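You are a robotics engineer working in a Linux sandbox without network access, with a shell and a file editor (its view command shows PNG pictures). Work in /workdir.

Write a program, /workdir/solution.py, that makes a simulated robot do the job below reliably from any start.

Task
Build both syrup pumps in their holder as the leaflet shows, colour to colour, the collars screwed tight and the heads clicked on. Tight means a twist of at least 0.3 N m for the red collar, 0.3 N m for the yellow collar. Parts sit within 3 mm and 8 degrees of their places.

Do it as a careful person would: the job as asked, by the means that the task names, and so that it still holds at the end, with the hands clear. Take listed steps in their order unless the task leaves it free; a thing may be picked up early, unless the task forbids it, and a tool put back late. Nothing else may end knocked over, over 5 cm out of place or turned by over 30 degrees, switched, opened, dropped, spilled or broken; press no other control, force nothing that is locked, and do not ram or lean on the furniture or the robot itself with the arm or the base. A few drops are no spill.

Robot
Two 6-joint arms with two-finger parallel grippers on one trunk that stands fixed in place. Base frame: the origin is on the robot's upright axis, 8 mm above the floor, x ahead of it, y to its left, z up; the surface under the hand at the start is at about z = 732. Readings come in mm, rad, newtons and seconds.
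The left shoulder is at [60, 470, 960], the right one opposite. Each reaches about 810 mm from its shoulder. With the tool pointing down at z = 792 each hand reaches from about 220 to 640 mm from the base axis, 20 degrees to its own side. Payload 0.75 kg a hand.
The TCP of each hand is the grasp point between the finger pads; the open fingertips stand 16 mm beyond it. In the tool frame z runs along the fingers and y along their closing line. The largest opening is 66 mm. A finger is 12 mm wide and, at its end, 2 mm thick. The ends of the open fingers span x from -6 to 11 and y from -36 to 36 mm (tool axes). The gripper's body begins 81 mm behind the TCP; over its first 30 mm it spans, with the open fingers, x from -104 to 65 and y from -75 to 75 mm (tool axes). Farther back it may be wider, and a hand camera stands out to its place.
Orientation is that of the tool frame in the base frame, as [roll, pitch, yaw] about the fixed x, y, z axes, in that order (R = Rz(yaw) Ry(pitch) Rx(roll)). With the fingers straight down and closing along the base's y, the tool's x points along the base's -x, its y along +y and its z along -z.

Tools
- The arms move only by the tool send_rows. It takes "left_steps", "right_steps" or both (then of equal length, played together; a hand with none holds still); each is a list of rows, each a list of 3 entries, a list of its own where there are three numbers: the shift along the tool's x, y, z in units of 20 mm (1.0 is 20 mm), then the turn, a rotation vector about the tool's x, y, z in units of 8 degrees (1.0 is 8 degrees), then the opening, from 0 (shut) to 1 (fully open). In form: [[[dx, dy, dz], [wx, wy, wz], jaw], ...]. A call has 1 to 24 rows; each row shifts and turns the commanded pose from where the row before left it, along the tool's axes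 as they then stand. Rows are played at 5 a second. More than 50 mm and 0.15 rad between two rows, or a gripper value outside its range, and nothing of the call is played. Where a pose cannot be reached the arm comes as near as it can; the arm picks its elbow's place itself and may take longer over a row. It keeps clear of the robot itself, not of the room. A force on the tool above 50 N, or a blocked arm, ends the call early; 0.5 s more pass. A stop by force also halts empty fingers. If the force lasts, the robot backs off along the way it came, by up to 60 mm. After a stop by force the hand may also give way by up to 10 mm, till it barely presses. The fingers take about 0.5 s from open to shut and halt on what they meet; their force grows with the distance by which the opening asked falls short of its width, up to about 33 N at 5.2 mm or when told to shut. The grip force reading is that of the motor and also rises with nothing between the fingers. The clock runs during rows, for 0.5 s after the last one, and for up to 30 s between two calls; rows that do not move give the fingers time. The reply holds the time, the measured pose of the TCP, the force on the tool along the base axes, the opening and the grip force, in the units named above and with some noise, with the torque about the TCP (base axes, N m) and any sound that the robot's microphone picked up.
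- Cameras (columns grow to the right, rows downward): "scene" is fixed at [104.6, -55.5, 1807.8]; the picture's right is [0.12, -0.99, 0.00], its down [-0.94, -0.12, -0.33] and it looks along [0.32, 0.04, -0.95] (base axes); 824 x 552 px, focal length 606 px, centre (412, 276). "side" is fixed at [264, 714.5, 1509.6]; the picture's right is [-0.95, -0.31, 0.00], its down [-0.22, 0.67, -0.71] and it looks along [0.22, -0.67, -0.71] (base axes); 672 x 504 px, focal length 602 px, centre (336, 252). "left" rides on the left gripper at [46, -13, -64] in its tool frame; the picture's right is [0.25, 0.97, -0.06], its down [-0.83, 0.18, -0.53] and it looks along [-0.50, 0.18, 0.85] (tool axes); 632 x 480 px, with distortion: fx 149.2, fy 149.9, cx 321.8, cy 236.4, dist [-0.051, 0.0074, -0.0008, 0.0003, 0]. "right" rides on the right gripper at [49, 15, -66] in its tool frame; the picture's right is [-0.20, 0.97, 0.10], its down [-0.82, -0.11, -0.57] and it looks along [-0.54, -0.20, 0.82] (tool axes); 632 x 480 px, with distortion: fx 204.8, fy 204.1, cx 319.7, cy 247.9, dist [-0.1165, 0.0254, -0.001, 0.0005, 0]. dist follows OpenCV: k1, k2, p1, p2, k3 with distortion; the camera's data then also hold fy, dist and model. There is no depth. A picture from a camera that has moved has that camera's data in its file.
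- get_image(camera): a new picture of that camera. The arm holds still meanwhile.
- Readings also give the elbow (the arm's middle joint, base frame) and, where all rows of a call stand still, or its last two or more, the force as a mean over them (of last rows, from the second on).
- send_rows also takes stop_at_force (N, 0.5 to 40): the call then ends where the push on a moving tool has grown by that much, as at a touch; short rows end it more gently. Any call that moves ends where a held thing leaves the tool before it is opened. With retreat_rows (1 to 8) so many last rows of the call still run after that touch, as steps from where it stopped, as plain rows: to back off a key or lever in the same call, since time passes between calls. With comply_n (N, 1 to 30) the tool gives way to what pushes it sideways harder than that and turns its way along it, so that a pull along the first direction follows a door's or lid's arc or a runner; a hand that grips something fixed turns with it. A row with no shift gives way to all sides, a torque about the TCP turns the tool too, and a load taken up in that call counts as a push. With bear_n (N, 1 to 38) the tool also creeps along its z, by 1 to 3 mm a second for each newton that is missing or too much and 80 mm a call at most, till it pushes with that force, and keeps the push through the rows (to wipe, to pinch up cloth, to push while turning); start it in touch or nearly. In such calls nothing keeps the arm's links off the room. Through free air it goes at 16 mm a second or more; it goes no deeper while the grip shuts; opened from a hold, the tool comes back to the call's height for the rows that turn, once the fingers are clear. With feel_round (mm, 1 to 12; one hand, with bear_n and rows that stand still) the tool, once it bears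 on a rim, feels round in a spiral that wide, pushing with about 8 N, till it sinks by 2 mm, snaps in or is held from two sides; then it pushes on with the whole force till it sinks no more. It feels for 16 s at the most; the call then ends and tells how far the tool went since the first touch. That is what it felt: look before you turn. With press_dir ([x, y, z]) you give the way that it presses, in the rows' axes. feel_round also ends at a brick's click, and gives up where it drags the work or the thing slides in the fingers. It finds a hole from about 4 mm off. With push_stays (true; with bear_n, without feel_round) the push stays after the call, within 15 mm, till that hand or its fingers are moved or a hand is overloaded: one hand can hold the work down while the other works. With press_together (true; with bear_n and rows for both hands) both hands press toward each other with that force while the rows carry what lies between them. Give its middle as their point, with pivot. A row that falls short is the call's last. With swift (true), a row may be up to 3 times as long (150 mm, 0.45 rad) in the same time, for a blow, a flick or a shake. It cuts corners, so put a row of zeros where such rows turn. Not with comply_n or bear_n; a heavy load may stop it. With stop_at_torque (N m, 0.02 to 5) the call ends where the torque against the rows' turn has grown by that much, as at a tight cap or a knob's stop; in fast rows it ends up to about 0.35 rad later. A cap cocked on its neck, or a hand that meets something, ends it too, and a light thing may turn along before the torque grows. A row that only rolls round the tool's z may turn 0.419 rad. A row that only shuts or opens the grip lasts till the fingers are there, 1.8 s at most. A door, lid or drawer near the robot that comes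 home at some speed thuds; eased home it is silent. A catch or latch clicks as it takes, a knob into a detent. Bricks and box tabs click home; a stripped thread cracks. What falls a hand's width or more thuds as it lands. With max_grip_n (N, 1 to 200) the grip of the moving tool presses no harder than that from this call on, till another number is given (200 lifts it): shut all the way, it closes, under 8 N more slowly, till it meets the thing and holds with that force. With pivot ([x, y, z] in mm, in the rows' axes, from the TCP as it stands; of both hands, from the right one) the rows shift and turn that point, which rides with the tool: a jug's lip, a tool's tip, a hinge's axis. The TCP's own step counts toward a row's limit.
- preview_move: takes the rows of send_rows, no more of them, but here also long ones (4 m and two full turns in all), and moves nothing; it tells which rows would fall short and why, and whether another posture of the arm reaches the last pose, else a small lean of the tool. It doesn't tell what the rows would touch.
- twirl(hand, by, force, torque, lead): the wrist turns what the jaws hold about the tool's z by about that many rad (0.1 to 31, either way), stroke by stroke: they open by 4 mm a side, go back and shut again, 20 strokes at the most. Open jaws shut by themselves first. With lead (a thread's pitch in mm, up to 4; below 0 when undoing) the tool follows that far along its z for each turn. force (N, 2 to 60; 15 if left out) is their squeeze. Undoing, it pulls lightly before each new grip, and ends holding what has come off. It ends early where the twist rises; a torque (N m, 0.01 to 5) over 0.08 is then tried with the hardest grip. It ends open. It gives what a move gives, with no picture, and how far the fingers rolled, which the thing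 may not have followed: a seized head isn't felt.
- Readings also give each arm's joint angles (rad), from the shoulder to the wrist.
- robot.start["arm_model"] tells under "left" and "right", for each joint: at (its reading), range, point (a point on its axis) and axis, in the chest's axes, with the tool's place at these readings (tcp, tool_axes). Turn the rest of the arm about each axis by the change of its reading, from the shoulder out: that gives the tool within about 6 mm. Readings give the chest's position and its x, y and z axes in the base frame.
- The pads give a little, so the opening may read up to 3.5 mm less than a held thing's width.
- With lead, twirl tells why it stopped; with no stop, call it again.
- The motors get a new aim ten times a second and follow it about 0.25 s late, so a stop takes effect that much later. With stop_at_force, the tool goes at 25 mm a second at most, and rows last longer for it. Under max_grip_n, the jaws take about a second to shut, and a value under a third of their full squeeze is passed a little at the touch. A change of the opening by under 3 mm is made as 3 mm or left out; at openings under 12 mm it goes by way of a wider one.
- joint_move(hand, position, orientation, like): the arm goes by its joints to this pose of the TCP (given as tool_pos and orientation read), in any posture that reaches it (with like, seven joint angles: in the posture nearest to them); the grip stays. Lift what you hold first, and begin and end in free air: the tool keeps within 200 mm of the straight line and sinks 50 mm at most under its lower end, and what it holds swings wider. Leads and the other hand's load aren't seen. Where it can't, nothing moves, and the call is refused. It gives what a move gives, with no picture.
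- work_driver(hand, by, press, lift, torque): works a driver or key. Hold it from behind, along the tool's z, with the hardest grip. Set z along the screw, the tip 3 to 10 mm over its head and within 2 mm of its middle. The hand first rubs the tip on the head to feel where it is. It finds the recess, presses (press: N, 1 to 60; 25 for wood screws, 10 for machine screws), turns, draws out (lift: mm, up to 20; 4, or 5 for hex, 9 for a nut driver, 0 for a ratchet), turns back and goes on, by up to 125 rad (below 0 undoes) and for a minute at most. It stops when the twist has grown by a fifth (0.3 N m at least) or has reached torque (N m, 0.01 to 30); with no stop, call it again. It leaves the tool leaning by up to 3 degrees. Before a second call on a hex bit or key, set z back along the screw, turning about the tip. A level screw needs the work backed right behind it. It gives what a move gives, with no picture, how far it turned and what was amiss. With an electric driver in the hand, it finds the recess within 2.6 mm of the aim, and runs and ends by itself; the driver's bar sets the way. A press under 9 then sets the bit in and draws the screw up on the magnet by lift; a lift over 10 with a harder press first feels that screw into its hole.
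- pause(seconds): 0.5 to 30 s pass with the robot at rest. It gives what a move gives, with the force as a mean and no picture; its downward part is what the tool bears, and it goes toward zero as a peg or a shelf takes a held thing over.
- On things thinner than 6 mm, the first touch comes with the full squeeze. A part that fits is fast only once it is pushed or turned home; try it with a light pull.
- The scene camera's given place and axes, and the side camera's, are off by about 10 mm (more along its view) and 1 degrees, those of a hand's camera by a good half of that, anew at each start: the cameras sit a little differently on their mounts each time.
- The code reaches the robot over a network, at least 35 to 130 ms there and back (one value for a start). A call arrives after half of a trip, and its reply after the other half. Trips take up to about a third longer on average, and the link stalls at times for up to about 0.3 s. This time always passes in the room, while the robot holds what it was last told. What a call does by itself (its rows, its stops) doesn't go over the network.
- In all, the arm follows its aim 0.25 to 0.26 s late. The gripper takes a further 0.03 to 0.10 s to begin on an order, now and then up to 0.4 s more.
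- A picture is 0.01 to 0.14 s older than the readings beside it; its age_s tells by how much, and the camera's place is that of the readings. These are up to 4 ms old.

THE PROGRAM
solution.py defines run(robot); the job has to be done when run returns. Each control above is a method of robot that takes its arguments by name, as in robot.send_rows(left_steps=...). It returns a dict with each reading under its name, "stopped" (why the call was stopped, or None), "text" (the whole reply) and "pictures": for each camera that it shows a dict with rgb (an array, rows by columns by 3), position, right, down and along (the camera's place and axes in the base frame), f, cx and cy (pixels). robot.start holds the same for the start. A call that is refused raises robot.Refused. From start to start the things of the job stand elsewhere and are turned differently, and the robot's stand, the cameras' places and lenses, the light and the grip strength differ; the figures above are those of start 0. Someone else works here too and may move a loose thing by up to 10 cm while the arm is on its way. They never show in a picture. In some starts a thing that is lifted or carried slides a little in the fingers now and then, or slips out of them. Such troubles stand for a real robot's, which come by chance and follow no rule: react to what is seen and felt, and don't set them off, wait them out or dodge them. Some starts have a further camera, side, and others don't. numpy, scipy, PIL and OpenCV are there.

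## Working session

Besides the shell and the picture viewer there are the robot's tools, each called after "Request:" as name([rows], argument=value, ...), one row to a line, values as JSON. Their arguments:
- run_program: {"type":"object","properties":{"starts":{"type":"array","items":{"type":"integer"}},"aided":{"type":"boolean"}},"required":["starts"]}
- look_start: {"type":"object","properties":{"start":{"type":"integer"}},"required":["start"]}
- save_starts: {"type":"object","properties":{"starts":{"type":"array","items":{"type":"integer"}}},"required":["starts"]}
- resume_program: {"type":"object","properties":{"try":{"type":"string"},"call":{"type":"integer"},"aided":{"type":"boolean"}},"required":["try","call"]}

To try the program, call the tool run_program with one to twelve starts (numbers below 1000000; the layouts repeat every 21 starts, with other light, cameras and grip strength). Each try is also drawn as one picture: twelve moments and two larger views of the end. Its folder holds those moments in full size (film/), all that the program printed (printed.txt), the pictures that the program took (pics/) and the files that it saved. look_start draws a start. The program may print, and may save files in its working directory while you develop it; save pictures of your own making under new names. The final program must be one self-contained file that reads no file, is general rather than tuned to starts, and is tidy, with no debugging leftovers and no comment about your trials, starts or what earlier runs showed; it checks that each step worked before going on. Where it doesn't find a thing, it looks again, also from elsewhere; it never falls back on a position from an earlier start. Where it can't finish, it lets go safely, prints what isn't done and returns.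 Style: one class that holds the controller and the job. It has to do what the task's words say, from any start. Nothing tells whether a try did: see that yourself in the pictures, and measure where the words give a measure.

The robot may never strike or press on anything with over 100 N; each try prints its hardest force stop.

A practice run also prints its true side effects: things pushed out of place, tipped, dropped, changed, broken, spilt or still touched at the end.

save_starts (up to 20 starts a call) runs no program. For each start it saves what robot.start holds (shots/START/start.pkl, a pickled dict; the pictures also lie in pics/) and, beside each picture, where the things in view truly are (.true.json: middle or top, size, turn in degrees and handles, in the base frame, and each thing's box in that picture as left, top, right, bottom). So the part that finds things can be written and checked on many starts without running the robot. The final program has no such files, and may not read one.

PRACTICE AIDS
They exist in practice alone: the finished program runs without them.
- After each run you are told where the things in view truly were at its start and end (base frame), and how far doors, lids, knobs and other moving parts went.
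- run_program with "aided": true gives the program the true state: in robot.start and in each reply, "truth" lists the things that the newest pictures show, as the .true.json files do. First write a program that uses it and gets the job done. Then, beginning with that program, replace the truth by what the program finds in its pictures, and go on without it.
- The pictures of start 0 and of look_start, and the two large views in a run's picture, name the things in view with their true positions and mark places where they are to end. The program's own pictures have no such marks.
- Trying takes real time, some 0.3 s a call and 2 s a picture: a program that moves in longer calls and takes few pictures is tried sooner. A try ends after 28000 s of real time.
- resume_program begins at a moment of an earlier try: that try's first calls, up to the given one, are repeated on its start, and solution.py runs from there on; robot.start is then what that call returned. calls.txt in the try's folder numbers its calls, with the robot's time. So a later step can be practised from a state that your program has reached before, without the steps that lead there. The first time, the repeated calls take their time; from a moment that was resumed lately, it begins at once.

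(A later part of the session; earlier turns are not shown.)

View /workdir/tmp/a.png

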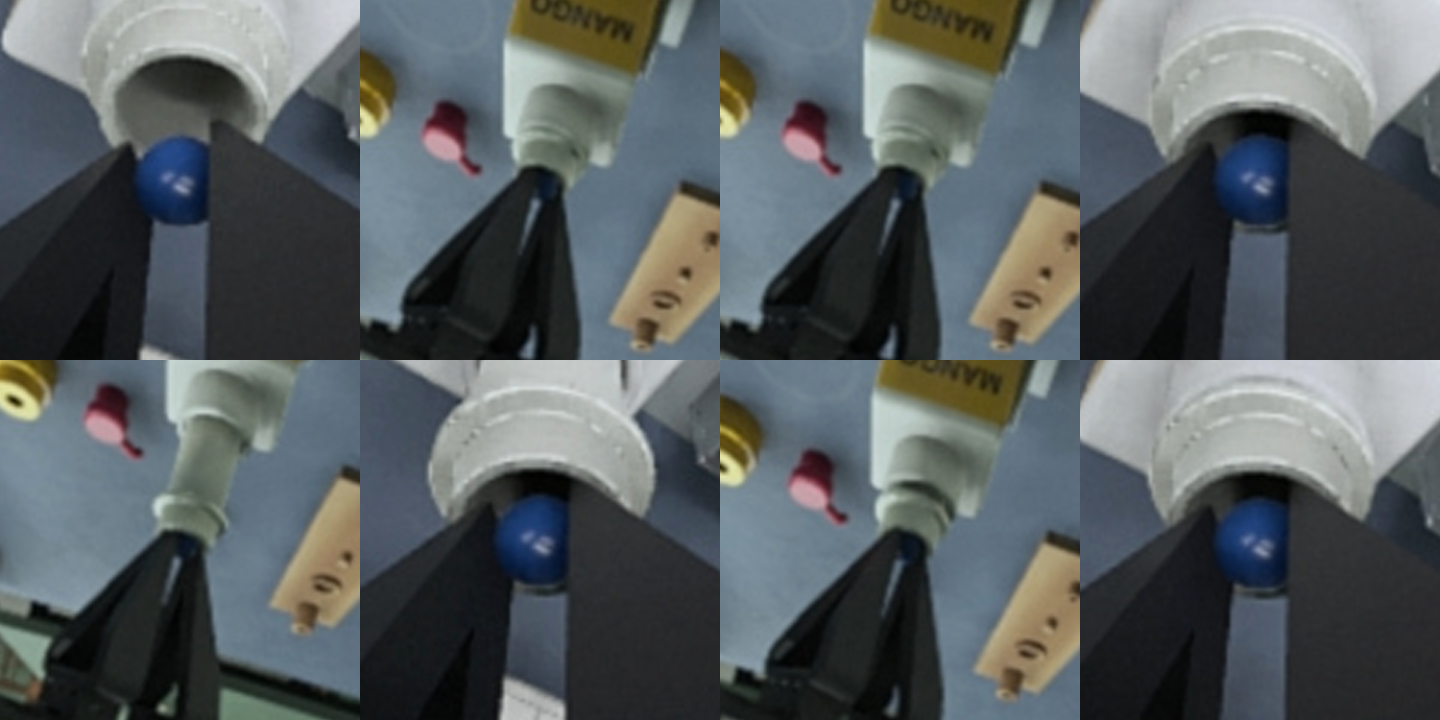

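```bash
cd /workdir && wc -l src/* && cat src/70_job* 
```

```text
  176 src/10_geometry.py
  126 src/20_shapes.py
  294 src/30_vision.py
   70 src/35_tables.py
  300 src/40_estimate.py
  177 src/45_find.py
  209 src/50_motion.py
  119 src/55_look.py
  243 src/60_handle.py
  227 src/70_job.py
 1941 total

    # ------------------------------------------------------------ the steps of the job

    def check_seated(self, thing, arm, rise=0):
        """Sees that a part which was let go is in its seat, or at most rise above it."""
        seat = self.seat(thing.kind, thing.pump)
        self.loosen([thing], 1, 0.02)
        if self.look(thing, self.other(arm), arm) < SEEN:
            self.forget(thing)
            raise RuntimeError(f'the {thing.kind} is not in its pump')
        error = untwist(inverse(seat) @ thing.pose)[:3]
        if norm(error[:2]) > 3.5 or not -4 < error[2] < rise + 2.5 or thing.pose[2, 2] < 0.99:
            thing.pump = None
            raise RuntimeError(f'the {thing.kind} sits askew')

    def check_dropped_in(self, thing):
        """A part that fell down the barrel is out of sight; it must not turn up beside it."""
        colour = thing.pump
        views = [self.snap(camera) for camera in self.lenses]
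        self.forget(thing)
        self.search(views, [thing], 0.5)
        if thing in self.things:
            raise RuntimeError(f'the {thing.kind} fell beside its barrel')
        self.missing.remove(thing)
        self.things.append(thing)
        self.put(thing, self.seat(thing.kind, colour), 0, 0)
        thing.pump = colour

    def twist_on(self, arm, thing):
        """The torque, in N m, with which a thing resists turning clockwise about its axis."""
        lever = (self.tool(arm) - self.pose_of(thing))[:3, 3] / 1000
        return arm.torque[2] + np.cross(lever, arm.force)[2]

    def swing(self, arm, tool, start, end):
        """Turns a tool pose about the upright through its pads, from one angle to another."""
        centre = shift(apply(tool, PAD))
        angles = np.linspace(start, end, int(abs(end - start) / 0.1) + 3)[1:]
        self.play(arm, [self.joints_for(arm, pose)
                        for pose in centre @ turn(2, angles) @ inverse(centre) @ tool])

    def plan_strokes(self, thing):
        """The arm, first tool pose and angle of the best clockwise stroke on a fitted part."""
        tools = self.grasps(thing, thing.pose)
        merits = self.grasp_merits(thing, tools, self.relief(self.stack(thing.pump)))
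        merits[:, abs(TILTS[:, 0]) > 0.8] = -np.inf
        worst = np.minimum.accumulate([np.roll(merits, k, -1) for k in range(13)])[1:]
        worst += 3 * np.log(np.arange(1, 13))[:, None, None, None]
        steps, arm, *grasp = np.unravel_index(worst.argmax(), worst.shape)
        return list(self.arms.values())[arm], tools[tuple(grasp)], HEADINGS[steps + 1]

    def stroke(self, arm, collar, tool, span, twists):
        """Turns the collar until it is tight, by span at most.  Gives the angle that it went."""
        angle = 0
        while angle < span and not self.is_tight(twists):
            rising = len(twists) > 4 and twists[-1] > np.median(twists) + 0.15
            step = min(np.radians(3 if rising else 11), span - angle + 1e-6)
            self.swing(arm, tool, -angle, -angle - step)
            angle += step
            twists.append(self.twist_on(arm, collar))
        return angle

    def is_tight(self, twists):
        """Well over the twist asked for, or over it for a while, as when the pads slip."""
        gains = np.array(twists[-4:]) - np.median(twists or 0)
        return len(twists) > 4 and (gains[-1] > 1.7 * TIGHT or np.sum(gains > TIGHT) >= 3)

    def tighten(self, collar):
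        upright = shift(collar.pose[:3, 3]) @ turn(2, yaw_of(collar.pose))
        self.put(collar, upright, 0.7, 0.01)
        arm, tool, span = self.plan_strokes(collar)
        offset, twists, total = shift(-upright[:3, 3]) @ tool, [], 0
        self.approach(arm, collar, tool)
        while True:
            tool = shift(collar.pose[:3, 3] - 1.5 * Z) @ offset
            self.set_jaws(arm, 0, max_grip_n=PARTS['collar'].force)
            angle = self.stroke(arm, collar, tool, span, twists)
            total += angle
            self.set_jaws(arm, self.opening_for(collar))
            self.shake_up(collar.pump)
            if self.is_tight(twists) or total > 22:
                break
            self.swing(arm, tool, -angle, 0)
            self.loosen([collar], (0.5, 0.5, 1), 0)
            self.look(collar, arm)
            self.sink(arm, shift(collar.pose[:3, 3]) @ offset)
        self.lift(arm, HOVER + 10)
        self.check_seated(collar, arm)
        if not self.is_tight(twists):
            collar.pump = None
            raise RuntimeError('the collar does not get tight')

    def press(self, arm):
        """Pushes the held head straight down, harder step by step, until it clicks."""
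        line = self.tool(arm, arm.aim)
        for _ in range(24):
            rates = jacobian(arm.joints, PAD)
            on_line = self.joints_for(arm, shift((self.tool(arm) - line)[2, 3] * Z) @ line)
            arm.trim = (arm.trim + 0.6 * (on_line - arm.joints) - 1.5 * rates[2] / STIFFNESS
                        - inverse(rates)[:, 2])
            self.play(arm, [arm.aim])
            if self.clicked or arm.force[2] > 42:
                break

    def aim_spout(self, head, arm):
        """Turns the held head, which sits on its plunger, until its spout points the right way."""
        for _ in range(3):
            self.loosen([head], 0.5, (0.01, 0.01, 0.1))
            self.look(head, self.other(arm), arm)
            error = wrap(yaw_of(self.all_of('holder')[0].pose) - yaw_of(self.pose_of(head)))
            if abs(error) < np.radians(2.5):
                break
            self.swing(arm, self.tool(arm, arm.aim), 0, np.clip(error, -0.3, 0.3))

    def mount(self, arm, colour):
        """Puts the held part into its pump, fastens it and checks the result."""
        thing = arm.held
        self.clicked = False
        self.insert(arm, colour)
        if thing.kind == 'head':
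            relaxed = arm.trim
            if not self.clicked:
                self.press(arm)
            arm.trim = relaxed
            self.glide(arm, shift(-self.scale * PARTS['head'].drop * Z) @ self.tool(arm, arm.aim))
            if not self.clicked:
                raise RuntimeError('the head did not click')
            self.aim_spout(thing, arm)
        self.release(arm, HOVER + 10 if thing.kind == 'collar' else 40)
        thing.pump = colour
        if thing.kind in ('ball', 'spring'):
            self.check_dropped_in(thing)
        else:
            self.check_seated(thing, arm, 8 * (thing.kind == 'collar'))
        if thing.kind == 'collar':
            self.tighten(thing)

    def loose_parts(self):
        return [thing for thing in self.things if thing.kind in PARTS and not thing.pump]

    def ease(self, thing, ignore=(), planned=()):
        return self.picks(thing, self.relief([thing, *ignore], planned))[0].max()

    def in_the_way(self):
        """A part that stands in a pocket of the holder, or that the pumps would shut in."""
        pumps = [Record(slot=None, kind=kind, colour=colour, pose=self.seat(kind, colour), arm=None)
                 for kind in ('bottle', 'collar', 'head') for colour in COLOURS]
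        for thing in self.loose_parts():
            cloud = apply(thing.pose, self.scale * skin(thing.kind, thing.colour))
            gap = min(abs(apply(inverse(self.seat('holder', colour)), cloud)[:, :2]).max(1).min()
                      for colour in COLOURS)
            later = self.ease(thing, self.loose_parts(), pumps)
            if thing.kind != 'bottle' and (gap < 36 * self.scale or later < AWKWARD
                                           and later < self.ease(thing, self.loose_parts()) - 1):
                return thing
        return None

    def first_to_move(self, thing):
        """The thing itself, or a part next to it that leaves the hand no room."""
        if self.ease(thing) > AWKWARD:
            return thing
        return max([thing] + self.loose_parts(),
                   key=lambda one: self.ease(thing, [one]) + STOPOVER_COST * (one is thing))

    def choose(self, kind, colour):
        """The loose part for a pump; of two alike, the one that leaves the better for the other."""
        for thing in list(self.missing):
            if thing in self.missing and thing.kind == kind and thing.colour in (None, colour):
                self.look_for(thing)
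        loose = [one for one in self.all_of(kind) if not one.pump and one.colour in (None, colour)]
        if len(loose) < 2:
            return loose[0]
        colours = sorted(COLOURS, key=lambda one: one != colour)
        return max(loose, loose[::-1], key=lambda pair: sum(
            max(self.plan(*move)[0], -99) for move in zip(pair, colours)))[0]

    def advance(self, kind, colour):
        """Makes the next move toward fitting a part."""
        part = self.choose(kind, colour)
        thing = self.first_to_move(kind == 'bottle' and self.in_the_way() or part)
        merit, arm, tool, stopover = self.plan(thing, thing.colour or colour, thing is part)
        if merit == -np.inf:
            self.forget(thing)
            raise RuntimeError(f'no hand can take the {thing.kind} as it lies')
        self.pick(arm, thing, tool)
        if stopover is None:
            self.mount(arm, colour)
        else:
            self.set_down(arm, stopover)

    def fit(self, kind, colour):
        """Fits one part, trying again after setbacks."""
        for attempt in range(14):
            holding = next((arm for arm in self.arms.values() if arm.held), None)
            try:
                if not holding:
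                    self.advance(kind, colour)
                elif holding.held.kind == kind and attempt % 3:
                    self.mount(holding, colour)
                else:
                    self.put_away(holding)
                if self.fitted(kind, colour):
                    return
            except RuntimeError as setback:
                print(f'{colour} pump: {setback}; trying again')
                self.recover()
        raise LookupError(f'the {kind} of the {colour} pump could not be fitted')

    def build(self):
        steps = list(itertools.product(ORDER, COLOURS))
        try:
            self.survey()
            while steps:
                self.fit(*steps[0])
                steps.pop(0)
            print('Both pumps are built.')
        except (LookupError, RuntimeError, self.robot.Refused) as trouble:
            print(f'Stopped: {trouble}. Not done:',
                  ', '.join(f'{colour} {kind}' for kind, colour in steps))
        with suppress(RuntimeError, self.robot.Refused):
            for arm in self.arms.values():
                if arm.held:
                    self.put_away(arm)
            self.withdraw()


def run(robot):
    PumpBuilder(robot).build()
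```

```bash
cd /workdir && cat src/60_handle* 
```

```text
    # ------------------------------------------------------------ choosing grasps

    def stack(self, colour):
        return [thing for thing in self.things if thing.pump == colour]

    def fitted(self, kind, colour):
        return next((thing for thing in self.stack(colour) if thing.kind == kind), None)

    def seat(self, kind, colour):
        """The upright pose in which a part is to rest in its pump."""
        holder = self.all_of('holder')[0]
        if kind == 'holder':
            return holder.pose @ shift(self.scale * (50 if colour == holder.colour else -50) * Y)
        base = self.fitted(PARTS[kind].on, colour)
        under = base.pose if base else self.seat(PARTS[kind].on, colour)
        return shift(apply(under, self.scale * PARTS[kind].seat * Z)) @ turn(2, yaw_of(holder.pose))

    def mouth(self, colour):
        """The top of a pump as it stands: what the next part goes into or over."""
        return max([apply(self.seat('holder', colour), self.scale * 35 * Z)] + [
            apply(thing.pose, self.scale * model(thing.kind, thing.colour).box[-1, 2] * Z)
            for thing in self.stack(colour)], key=lambda point: point[2])

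    def drop_off(self, kind, colour):
        """Where a part is let go in its pump, and how far it has to come down to there."""
        pose = shift(self.scale * PARTS[kind].drop * Z) @ self.seat(kind, colour)
        return pose, max(self.mouth(colour)[2] - pose[2, 3], 0) + 25

    def opening_for(self, thing):
        return self.scale * PARTS[thing.kind].width + JAW_ROOM

    def grasps(self, thing, pose):
        """Tool poses, by tilt and heading, that hold a thing which has this pose."""
        tools = pose @ shift(self.scale * PARTS[thing.kind].grip * Z) @ attitude(HEADINGS, TILTS)
        if thing.kind == 'ball':                             # any deeper, and they pinch its post
            edges = np.where(abs(TILTS) < 0.7, 2.5 * Z, 3.8 * np.sign(TILTS) * X)
            tools = tools @ np.array([[shift(-edge)] for edge in edges])
        ground = apply(pose, self.scale * skin(thing.kind, thing.colour))[:, 2].min()
        lowest = apply(tools, FINGERTIPS)[..., 2].min(-1)
        tools[..., 2, 3] += np.maximum(np.clip(ground, 0, 11) + 1 - lowest, 0)
        return tools

    def grasp_merits(self, thing, tools, relief, rise=HOVER):
        """The merits of these grasps, by arm, tilt and heading."""
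        across = abs(np.sin(HEADINGS)) * (thing.kind == 'head')     # keeps the pads off the spout
        allowed = ((abs(tools[..., 2, 1]) < 0.1) & (across < 0.9)
                   & (abs(TILTS) <= np.radians(PARTS[thing.kind].tilt)))
        return np.array([self.merits(arm, tools, self.opening_for(thing), relief, rise, allowed)
                         for arm in self.arms.values()]) - 8 * np.maximum(across - 0.65, 0)

    def picks(self, thing, relief):
        """Merits and tool poses for picking a thing up, and whether they hold it firmly."""
        options = []
        for short in (0, 0.5, 1):
            tools = self.grasps(thing, thing.pose) @ shift(-short * PARTS[thing.kind].slack * Z)
            options.append((self.grasp_merits(thing, tools, relief) - 6 * short, tools, not short))
            if options[-1][0].max() > AWKWARD:
                break
        return max(options, key=lambda option: option[0].max())

    def place_merits(self, thing, merits):
        """What each grasp is worth at a place where the thing may be turned by its period."""
        return np.max([np.roll(merits, k, -1)
                       for k in range(0, len(HEADINGS), PARTS[thing.kind].period // 10)], 0)

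    def stopovers(self, thing, relief):
        """Poses on free spots of the table in which a thing can be put down for another grasp."""
        room = MAP_CELL * cv2.distanceTransform(np.uint8(relief[..., 0] < 1), cv2.DIST_L2, 3)
        rows, columns = np.mgrid[:MAP_SIZE[1], :MAP_SIZE[0]]
        spots = MAP_CORNER + MAP_CELL * np.dstack([columns, rows])
        pockets = [self.seat('holder', colour)[:2, 3] for colour in COLOURS]
        room = np.minimum.reduce([room] + [norm(spots - pocket, axis=2) - 70 for pocket in pockets])
        shape, poses = model(thing.kind, thing.colour), []
        for wish in ((360, 0), (360, 160), (360, -160)):
            cost = norm(spots - wish, axis=2) + 8 * np.maximum(shape.radius + 30 - room, 0)
            spot = shift(*spots.reshape(-1, 2)[cost.argmin()], 0)
            poses += [spot @ turn(2, yaw) for yaw in HEADINGS[:PARTS[thing.kind].period // 10:4]]
            if self.pose_of(thing)[2, 2] < 0.7:
                poses += [spot @ turn(2, yaw) @ self.resting(thing, pitch) for yaw in HEADINGS[::6]
                          for pitch in LOOKS[thing.kind].rests if pitch % 180]
        return poses

    def plan(self, thing, colour, direct=True):
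        """The best (merit, arm, tool pose, stopover or None) to get a loose thing into its pump."""
        relief = self.relief([thing])
        goal, rise = self.drop_off(thing.kind, colour)
        picks, tools, firm = self.picks(thing, relief)
        places = self.place_merits(thing, self.grasp_merits(
            thing, self.grasps(thing, goal), self.relief([thing] + self.stack(colour)), rise))
        options = [(picks + places, None)] if direct and firm else []
        if not options or options[0][0].max() < AWKWARD:
            for pose in self.stopovers(thing, relief):
                there = self.grasp_merits(thing, self.grasps(thing, pose), relief)
                onward = max((there + places).max(), -50 + 10 * pose[2, 2]) - STOPOVER_COST
                options.append((picks + self.place_merits(thing, there) + onward, pose))
        merits, stopover = max(options, key=lambda option: option[0].max())
        arm, *grasp = np.unravel_index(merits.argmax(), merits.shape)
        return merits.max(), list(self.arms.values())[arm], tools[tuple(grasp)], stopover

    # ------------------------------------------------------------ handling

    def grips(self, arm):
        width = self.scale * PARTS[arm.held.kind].width
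        return 0.7 * width - 3 < arm.width < width + 4

    def approach(self, arm, thing, tool):
        """Brings the open fingers round a thing, following it as the camera sees it better."""
        grip = self.scale * PARTS[thing.kind].grip * Z
        offset = shift(-apply(thing.pose, grip)) @ tool

        def above(rise):
            return shift(apply(thing.pose, grip) + rise * Z) @ offset

        self.rest(self.other(arm))
        self.travel(arm, above(HOVER), self.opening_for(thing))
        for rise in (24, 8, 0):
            if rise and self.look(thing, arm) < SEEN:
                self.forget(thing)
                raise RuntimeError(f'the {thing.kind} is not where it was seen')
            self.sink(arm, above(rise))
        self.settle(arm, above(0), tolerance=(1.1, 1.1, 1.1))

    def pick(self, arm, thing, tool):
        self.approach(arm, thing, tool)
        self.set_jaws(arm, 0, max_grip_n=PARTS[thing.kind].force)
        self.hand_over(thing, arm)
        self.loosen([thing], (0.7, 1.5, 0.7), (0.03, 0.05, 0.06), self.tool(arm) @ shift(PAD))
        for rack in self.all_of('rack'):
            if (abs(apply(inverse(rack.pose), self.middle_of(thing))) < (140, 60, 80)).all():
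                self.loosen([rack], (2, 2, 0), (0, 0, 0.015))
        self.lift(arm, 25)
        if not self.grips(arm):
            raise RuntimeError(f'the fingers missed the {thing.kind}')
        self.look(thing, arm)

    def lift(self, arm, rise):
        self.glide(arm, self.raised(arm, self.tool(arm, arm.aim), rise), 12)

    def release(self, arm, rise=40):
        self.hand_over(arm.held, None)
        self.set_jaws(arm, arm.width + JAW_ROOM + 2)
        self.lift(arm, rise)

    def bring(self, arm, goal, rise, ignore=()):
        """Carries the held thing to rise above a goal.  Gives the yaw there that suits the arm."""
        thing = arm.held
        goals = goal @ turn(2, HEADINGS[::PARTS[thing.kind].period // 10])
        tools = goals @ inverse(thing.pose)
        merits = self.merits(arm, shift(3 * Z) @ tools, self.opening_for(thing),
                             self.relief(ignore), rise - 10)
        if merits.max() == -np.inf:
            raise RuntimeError(f'the {thing.kind} sits in the fingers in a way that is of no use')
        tool = tools[merits.argmax()]
        self.travel(arm, shift(rise * Z) @ tool)
        self.watch(arm, goal[:3, 3] + (rise - 25) * Z, [shift((rise + 20) * Z) @ tool, tool])
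        self.check_held(arm)
        return shift(-goal[:3, 3]) @ goals[merits.argmax()]

    def lower(self, arm, end, stir=0):
        """Goes down to a pose in short steps, stirring where it is held up.  Gives what's left."""
        start, stalls = self.tool(arm, arm.aim), 0
        left = self.tool(arm)[2, 3] - end[2, 3]
        while left > (1 if stalls < 2 else 3) and stalls < 5:
            height = max(left - 9, -2 * stalls)
            aim = between(end, start, [np.clip(height / max((start - end)[2, 3], 1), 0, 1)])[0]
            aim[2, 3] = end[2, 3] + height
            self.correct(arm, arm.held.pose[:3, 3], (0.5, 0.5, 0))
            self.glide(arm, aim)
            if stalls > 1 and stir:
                self.play(arm, [self.joints_for(arm, shift(stir * stalls * turn(2, a)[:3, 0]) @ aim)
                                for a in HEADINGS[::4]] + [arm.aim])
            before, left = left, self.tool(arm)[2, 3] - end[2, 3]
            stalls = stalls + 1 if before - left < 2 else 0
        return left

    def set_down(self, arm, pose):
        thing = arm.held
        pose = shift(pose[:3, 3]) @ self.bring(arm, pose, 35)
        self.sink(arm, shift(12 * Z) @ pose @ inverse(thing.pose), thing.pose[:3, 3])
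        self.check_held(arm)
        self.sink(arm, shift(5 * Z) @ pose @ inverse(thing.pose), thing.pose[:3, 3])
        self.lower(arm, shift(-0.5 * Z) @ pose @ inverse(thing.pose))
        self.release(arm)
        self.put(thing, shift((thing.pose - pose)[:3, 3] * (1, 1, 0)) @ pose,
                 (2, 2, 0.4), (0.004, 0.004, 0.05))
        if self.look(thing, self.other(arm), arm) < SEEN:
            self.forget(thing)

    def insert(self, arm, colour):
        """Lines the held part up with its pump and lowers it to where it is let go."""
        thing, other = arm.held, self.other(arm)
        lead = self.scale * PARTS[thing.kind].lead * Z
        yaw = self.bring(arm, *self.drop_off(thing.kind, colour), self.stack(colour))

        def over_mouth(gap):
            return shift(self.mouth(colour) + gap * Z - lead) @ yaw @ inverse(thing.pose)

        def goal():
            return shift(self.drop_off(thing.kind, colour)[0][:3, 3]) @ yaw

        for gap in (13, 5):
            self.sink(arm, over_mouth(gap), apply(thing.pose, lead))
        self.check_held(arm)
        self.settle(arm, over_mouth(5), apply(thing.pose, lead))
        self.lower(arm, goal() @ inverse(thing.pose), stir=0.7)
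        self.shake_up(colour)
        self.look(thing, other, arm)
        error = untwist(inverse(goal()) @ self.pose_of(thing))
        if norm(error[:3]) > 4.5 or norm(error[3:5]) > 0.15 or not self.grips(arm):
            raise RuntimeError(f'the {thing.kind} did not go in')

    def shake_up(self, colour):
        """A pump has play in its pocket, and its parts in one another."""
        if self.stack(colour):
            self.loosen(self.stack(colour), (0.5, 0.5, 0.1), (0.006, 0.006, 0.015),
                        self.seat('bottle', colour))
        for thing in self.stack(colour):
            self.loosen([thing], 0.3, 0.006 * (thing.kind != 'bottle'))

    def recover(self):
        """After a setback: hands up and away, and what they have lost is missing again."""
        for arm in self.arms.values():
            if arm.held and not self.grips(arm):
                self.forget(arm.held)
            if not arm.held and arm.opening == 0:
                self.set_jaws(arm, arm.width + JAW_ROOM)
            if self.tool(arm)[2, 3] < 220:
                self.lift(arm, 50)
        for thing in self.landmarks():
            if thing.arm is None and thing.kind != 'holder':
                self.loosen([thing], (1, 1, 0), (0, 0, 0.01))

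    def put_away(self, arm):
        """Sets the held thing down wherever the grasp allows."""
        thing, relief = arm.held, self.relief()
        spins = turn(2, HEADINGS[::PARTS[thing.kind].period // 10]) @ inverse(thing.pose)
        self.set_down(arm, max(self.stopovers(thing, relief), key=lambda pose: self.merits(
            arm, shift(3 * Z) @ pose @ spins, self.opening_for(thing), relief, HOVER).max()))

    def withdraw(self):
        for hand in ('left', 'right', 'left'):               # either may be in the other's way
            self.rest(self.arms[hand])
```

```bash
cd /workdir && cat src/50_motion* src/55_look*
```

```text
    # ------------------------------------------------------------ moving

    def shoulder(self, arm):
        return self.stand.pose @ shift(SHOULDERS[arm.hand]) @ arm.errors[0].pose

    def postures(self, arm, tools):
        """Rough joint angles for an array of tool poses, and which of them are in easy reach."""
        joints = solve_joints(inverse(self.shoulder(arm)) @ tools)
        joints[..., 1:] -= [error.pose[(axis + 2) % 3, (axis + 1) % 3]
                            for error, (_, axis) in zip(arm.errors, JOINTS)][1:]
        return joints, ((joints > JOINT_LOW) & (joints < JOINT_HIGH)).all(-1)

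    def joints_for(self, arm, tool):
        """The joint readings at which the tool truly has this pose."""
        joints = goal = self.postures(arm, tool)[0]
        for _ in range(4):
            joints = joints + wrap(goal - self.postures(arm, self.tool(arm, joints))[0])
        return joints

    def take_command(self, arm):
        """Rows count from the last command; this makes it a known one without moving the arm."""
        arm.aim, arm.way, arm.trim = arm.joints, np.zeros(6), np.zeros(6)
        arm.command = link_poses(arm.aim + joint_lag(arm.aim, arm.way))[-1]
        self.take_readings(self.robot.joint_move(
            hand=arm.hand, position=(arm.command[:3, 3] + SHOULDERS[arm.hand]).tolist(),
            orientation=Rotation.from_matrix(arm.command[:3, :3]).as_euler('xyz').tolist()))

    def play(self, arm, path, **options):
        """Sends the arm through joint readings, one row each, making up for its lag."""
        for start in range(0, len(path), 24):
            rows = []
            for joints in path[start:start + 24]:
                change = joints - arm.aim
                arm.aim, arm.way = joints, np.where(abs(change) > 2e-4, np.sign(change), arm.way)
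                command = link_poses(joints + joint_lag(joints, arm.way) + arm.trim)[-1]
                step, arm.command = untwist(inverse(arm.command) @ command), command
                rows.append([(step[:3] / 20).tolist(), (step[3:] / np.radians(8)).tolist(),
                             float(arm.opening / 66)])
            self.take_readings(self.robot.send_rows(**{f'{arm.hand}_steps': rows}, **options))
            stopped = self.reply['stopped']
            if stopped:
                self.take_command(arm)
                raise RuntimeError(stopped)

    def set_jaws(self, arm, opening, **options):
        arm.opening = np.clip(opening, 0, 66)
        self.play(arm, [arm.aim], **options)

    def line(self, arm, start, end, step):
        gap = untwist(inverse(start) @ end)
        count = int(np.ceil(max(norm(gap[:3]), 250 * norm(gap[3:]), 0.01) / step))
        return [self.joints_for(arm, pose)
                for pose in between(start, end, np.arange(1, count + 1) / count)]

    def glide(self, arm, tool, step=5):
        """A straight move that eases to its end."""
        path = [arm.aim] + self.line(arm, self.tool(arm, arm.aim), tool, 8)
        self.play(arm, paced(path, step))

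    def correct(self, arm, point, gains):
        """Trims the command by shares of how far a point of the tool is off its aim."""
        error = apply(self.tool(arm, arm.aim), point) - apply(self.tool(arm), point)
        step = np.linalg.solve(jacobian(arm.joints, point),
                               np.r_[np.clip(error, -6, 6) * gains, 0, 0, 0])
        if abs(step[0]) > 6e-4:
            arm.way[0] = np.sign(step[0])
        arm.trim = arm.trim + step

    def sink(self, arm, tool, point=PAD):
        """Goes on down to a pose, making up for the error that the way down has left so far."""
        self.correct(arm, point, (0.8, 0.8, 0.9))
        return self.glide(arm, tool, 7)

    def settle(self, arm, tool, point=PAD, tolerance=(0.7, 0.7, 1.4)):
        """Jogs single joints until a point of the tool is where it should be.

        The joints that aren't needed are left slack, so that friction keeps them still.
        """
        weights = np.r_[1 / np.array(tolerance), 35, 35, 35]
        trims = np.tile(arm.trim, (3, 1))                    # for each way that a joint can go
        for _ in range(9):
            error = weights * np.r_[apply(tool, point) - apply(self.tool(arm), point), 0, 0, 0]
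            if norm(error) < 1:
                break
            rates = weights[:, None] * jacobian(arm.joints, point)
            steps = np.linalg.pinv(rates * JOINT_SETS[:, None]) @ error * JOINT_SETS
            step = steps[np.argmin(norm(steps @ rates.T - error, axis=1) ** 2
                                   + JOINT_SETS @ JOG_COSTS)]
            trims[arm.way.astype(int), range(6)] += 0.6 * (arm.aim - arm.joints)
            arm.aim, arm.way = arm.joints + 0.8 * step, np.sign(step)
            arm.trim = trims[arm.way.astype(int), range(6)]
            self.play(arm, [arm.aim])

    def travel(self, arm, tool, opening=66):
        """Moves through free air to a pose, over the things and clear of the other arm."""
        path = self.route(arm, tool)
        if path is None:
            self.rest(self.other(arm))
            path = self.route(arm, tool)
        if path is None:
            raise RuntimeError(f'the {arm.hand} arm finds no free way')
        if not arm.held:
            arm.opening = min(opening, 66)
        arm.trim = arm.trim * 0.3
        self.play(arm, paced(path, 24 if arm.held else 36))

    def other(self, arm):
        return self.arms['left' if arm.hand == 'right' else 'right']

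    def rest(self, arm):
        home = shift(270, 500 * arm.side, 290) @ attitude(0, 0.1)
        path = self.route(arm, home)
        if path is not None and norm(self.tool(arm)[:3, 3] - home[:3, 3]) > 30:
            self.play(arm, paced(path, 24 if arm.held else 36))

    # ------------------------------------------------------------ planning

    def relief(self, ignore=(), planned=()):
        """A height map of what stands on the table, widened by each of the margins."""
        clouds = [PLATFORM] + [
            apply(thing.pose, self.size_of(thing) * solid.points)
            for thing in (*self.things, *planned) if thing.arm is None and thing not in ignore
            for solid in model(thing.kind, thing.colour).solids]
        clouds += [apply(holder.pose, corners((-900, 740 * side, 0), (900, 1500 * side, 900)))
                   for holder in self.all_of('holder') for side in (1, -1)]
        heights = np.zeros(MAP_SIZE[::-1], np.int16)
        for cloud in sorted(clouds, key=lambda points: points[:, 2].max()):
            fill(heights, (cloud[:, :2] - MAP_CORNER) / MAP_CELL, round(cloud[:, 2].max()))
        layers = [heights]
        for growth in np.diff(MARGINS) // MAP_CELL:
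            disc = cv2.getStructuringElement(cv2.MORPH_ELLIPSE, (2 * growth + 1,) * 2)
            layers.append(cv2.dilate(layers[-1], disc))
        return np.dstack(layers)

    def all_of(self, kind):
        return [thing for thing in self.things if thing.kind == kind]

    def clouds(self, arm, tools, width, loaded=False):
        """Points of the fingers (with their load) and of the rest of the arm at tool poses."""
        pieces = [apply(pose, skin(kind, side))
                  for kind, side, pose in self.hand_pieces(arm, width)]
        load = [apply(arm.held.pose, self.scale * skin(arm.held.kind, arm.held.colour))
                ] if loaded and arm.held else []
        forearms = self.shoulder(arm) @ link_poses(self.postures(arm, tools)[0])[2]
        return (apply(tools, np.vstack(pieces[:2] + load)),
                np.concatenate([apply(tools, np.vstack(pieces[2:])),
                                apply(forearms, skin('forearm'))], -2))

    def clearance(self, arm, tools, width, relief, loaded=False):
        """The sideways room around the arm at tool poses; negative where it collides."""
        fingers, body = self.clouds(arm, tools, width, loaded)
        return np.minimum(room_around(relief, fingers + Z), room_around(relief, body - 4 * Z) - 2)

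    def gap_to_other(self, arm, tools, others=None):
        other = self.other(arm)
        theirs = self.clouds(other, self.tool(other) if others is None else others, 66, True)
        mine = self.clouds(arm, tools, 66, True)
        tree = cKDTree(np.concatenate(theirs, -2).reshape(-1, 3))
        return tree.query(np.concatenate(mine, -2), distance_upper_bound=80)[0].min(-1)

    def route(self, arm, goal):
        """Joint readings along the lowest way to a pose that leaves room, or None."""
        start, relief = self.tool(arm, arm.aim), self.relief()
        ends, width = np.array([start, goal]), arm.width if arm.held else 66
        least_gap = min(45, self.gap_to_other(arm, start) - 3)
        end_room = np.minimum(self.clearance(arm, ends, width, relief, True), 16)
        best_room, best = -1, None
        for level in (0, 130, 180, 230, 280, 340):
            rises = np.maximum(level - ends[:, 2, 3], 0)
            tops = [self.raised(arm, pose, rise) for pose, rise in zip(ends, rises)]
            first, last = (self.joints_for(arm, pose) for pose in tops)
            across = np.linspace(first, last, int(abs(last - first).max() / 0.04) + 2)
            up, down = self.line(arm, start, tops[0], 20), self.line(arm, tops[1], goal, 20)
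            path = np.array([arm.aim, *up, *across, *down])
            tools = np.array([self.tool(arm, joints) for joints in path])
            if (abs(np.diff(path, axis=0)).max() > 0.5
                    or self.gap_to_other(arm, tools).min() < least_gap):
                continue
            to_ends = norm(tools[:, None, :3, 3] - ends[:, :3, 3], axis=2)
            tools[:, 2, 3] -= np.minimum(to_ends.min(1) / 3, 20)
            wanted = np.minimum((end_room + to_ends / 4).min(1) - 7, 20)
            spare = (self.clearance(arm, tools, width, relief, True) - wanted).min()
            if spare >= 0:
                return path
            if spare + 12 > best_room:
                best_room, best = spare + 12, path
        return best

    def raised(self, arm, tool, rise):
        """The pose lifted, and drawn toward the shoulder as far as the reach asks for."""
        inward = (self.shoulder(arm)[:3, 3] - tool[:3, 3]) * (1, 1, 0)
        options = np.array([shift(rise * (Z + pull * inward / norm(inward))) @ tool
                            for pull in (0, 0.15, 0.3, 0.5, 0.8)])
        return options[np.argmax(self.postures(arm, options)[0][:, 2] > JOINT_LOW[2])]

    def merits(self, arm, tools, width, relief, rise, allowed=True):
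        """How good each tool pose is to work at, coming down by rise; -inf where it won't do."""
        joints, usable = self.postures(arm, tools)
        above, usable_above = self.postures(arm, shift(rise * Z) @ tools)
        usable &= usable_above & (tools[..., 2, 2] < -0.1) & allowed
        room = np.full(usable.shape, -1.0)
        room[usable] = self.clearance(arm, tools[usable], width, relief)
        elbow, wrist = np.moveaxis(np.minimum(joints, above)[..., [2, 4]], -1, 0)
        merit = (-12 / np.maximum(room + 1, 1) - 100 * np.maximum(joints[..., 1] - 1.08, 0) ** 2
                 - 8 * np.maximum(1 - elbow, 0) ** 2 - 8 * np.maximum(0.65 - wrist, 0) ** 2
                 - 0.3 * joints[..., 3] ** 2 - 0.1 * joints[..., 5] ** 2
                 - 3 * (1 + tools[..., 2, 2]))
        return np.where(room >= 0, merit, -np.inf)


    # ------------------------------------------------------------ looking round

    def survey(self):
        """Calibrates both arms on the bold things, and finds everything on the table."""
        for arm in self.arms.values():
            self.take_command(arm)
        self.withdraw()
        views = [self.snap('scene')]
        self.search(views, [one for one in self.missing if one.colour or one.kind == 'rack'], 0.55)
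        for arm in self.arms.values():
            for x, y, z, heading, tilt in SURVEY:
                self.travel(arm, shift(x, y * arm.side, z)
                            @ attitude(np.radians(heading * arm.side), np.radians(tilt)))
                views.append(self.snap(arm.hand))
            self.rest(arm)
            self.calibrate(views[-len(SURVEY):])
        for thing in list(self.things):
            self.forget(thing)
        self.search(views, list(self.missing))
        if self.missing:
            self.search(views + self.sweep(TABLE_SPOTS), list(self.missing))
        if not self.all_of('holder'):
            raise LookupError('the holder is not to be seen')
        self.read_labels(views)

    def read_labels(self, views):
        """Sees which pocket of the holder bears which colour."""
        holder = self.all_of('holder')[0]
        labels = apply(holder.pose, self.scale * np.array(
            [[(-29.7, side * y, z) for y in range(28, 73, 4) for z in (11, 18, 26)]
             for side in (1, -1)]))
        hues = np.hstack([self.hues_at(view, labels) % EXPLAINED for view in views])
        holder.colour = max(COLOURS, key=lambda one: (hues == HUES.index(one)).sum(1) @ (1, -1))

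    def vantage(self, arm, point, distances, slopes, liking=0, keep_off=None):
        """Takes a hand's camera to look at a point, if it can.

        The earlier distances and slopes of the line of sight are preferred; liking rates the
        headings.
        """
        mount = self.mounts[arm.hand].pose
        hands = turn(1, np.radians(np.arange(-8, 45, 10))) @ shift(-mount[:3, 3])
        hands = hands[project(self.lenses[arm.hand], (hands @ mount)[:, 2, :3])[:, 1] > 80]
        tools = np.array([shift(point) @ attitude(HEADINGS, np.radians(slope))
                          @ shift(PAD - distance * Z) @ hands[:, None]
                          for distance in distances for slope in slopes])
        ranks = np.indices(tools.shape[:3])
        merits = self.merits(arm, shift(-15 * Z) @ tools, 66, self.relief(), 15)
        merits += liking + 3 * (1 + tools[..., 2, 2]) - 0.25 * ranks[0] - 0.3 * ranks[1]
        for k in np.argsort(-merits.ravel())[:np.sum(merits > -9)]:
            tool = tools.reshape(-1, 4, 4)[k]
            if (keep_off is None or self.gap_to_other(arm, tool, keep_off) > 55
                    and self.route(arm, tool) is not None):
                self.travel(arm, tool)
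                return True
        return False

    def watch(self, arm, point, tools):
        """Brings the other hand to look on from the side while this one moves through poses."""
        heading = np.arctan2(*(tools[0][1::-1, 2] - tools[0][1::-1, 0]))
        ahead = 0.85 * (arm.held.kind == 'ball')             # from the side, a finger would hide it
        self.vantage(self.other(arm), point, (150, 190, 240, 300, 400), (60, 50, 38),
                     -2.5 * (abs(np.cos(HEADINGS - heading)) - ahead) ** 2, np.array(tools))

    def sweep(self, spots):
        """Fresh views of these spots on the table, from changing sides."""
        self.withdraw()
        views = [self.snap('scene')]
        for arm in self.arms.values():
            for k, spot in enumerate(spot for spot in spots if (spot[1] > 0) == (arm.side > 0)):
                if self.vantage(arm, np.r_[spot, 0], (270, 340), (15, 30, 45),
                                2 * np.cos(HEADINGS - 2.4 * k)):
                    views.append(self.snap(arm.hand))
                    self.absorb(views[-1], self.landmarks())
            self.rest(arm)
        return views

    def look_for(self, thing):
        """Finds a missing thing: round where it was last, else on the whole table."""
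        ring = [thing.pose[:2, 3] + 70 * np.array([np.cos(a), np.sin(a)]) for a in HEADINGS[::7]]
        views = []
        for spots in (ring, TABLE_SPOTS, TABLE_SPOTS[::-1] + 60):
            views += self.sweep(spots)
            self.search(views, list(self.missing))
            if thing in self.things:
                return
        raise LookupError(f'a {thing.kind} is not to be found')

    def look(self, thing, *arms):
        """Updates the state from these hands' cameras; tells how well they show the thing."""
        views = [self.snap(arm.hand) for arm in arms]
        for view in views:
            self.absorb(view, [one for one in self.landmarks() if one is not thing])
        start, best_score, best = self.remember(), -1, None
        for slack in (0.4, 1.5, 4):
            self.recall(start)
            self.loosen([thing], 0, (0, 0, 0.05 * slack * (PARTS[thing.kind].period > 10)),
                        self.pose_of(thing))
            if thing.arm:
                self.loosen([thing], slack * np.array([1, 0.3, 1]),
                            slack * np.array([0.008, 0.04, 0.008]), self.tool(thing.arm) @ shift(PAD))
            else:
                self.loosen([thing], slack * np.array([1, 1, 1 if thing.pump else 0.1]),
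                            slack * np.array([0.005, 0.005, 0.02]))
            score = self.confirm(thing, views)
            if score > max(best_score + 0.05 + 0.03 * slack, SEEN) or best is None:
                best_score, best = score, self.remember()
            if score > 0.65:
                break
        self.recall(best)
        return best_score

    def check_held(self, arm):
        """Sees from both hands how the held thing sits in the fingers."""
        if not self.grips(arm):
            raise RuntimeError(f'the {arm.held.kind} is not between the fingers')
        if self.look(arm.held, self.other(arm), arm) < SEEN:
            raise RuntimeError(f'the {arm.held.kind} has shifted in the fingers')
```

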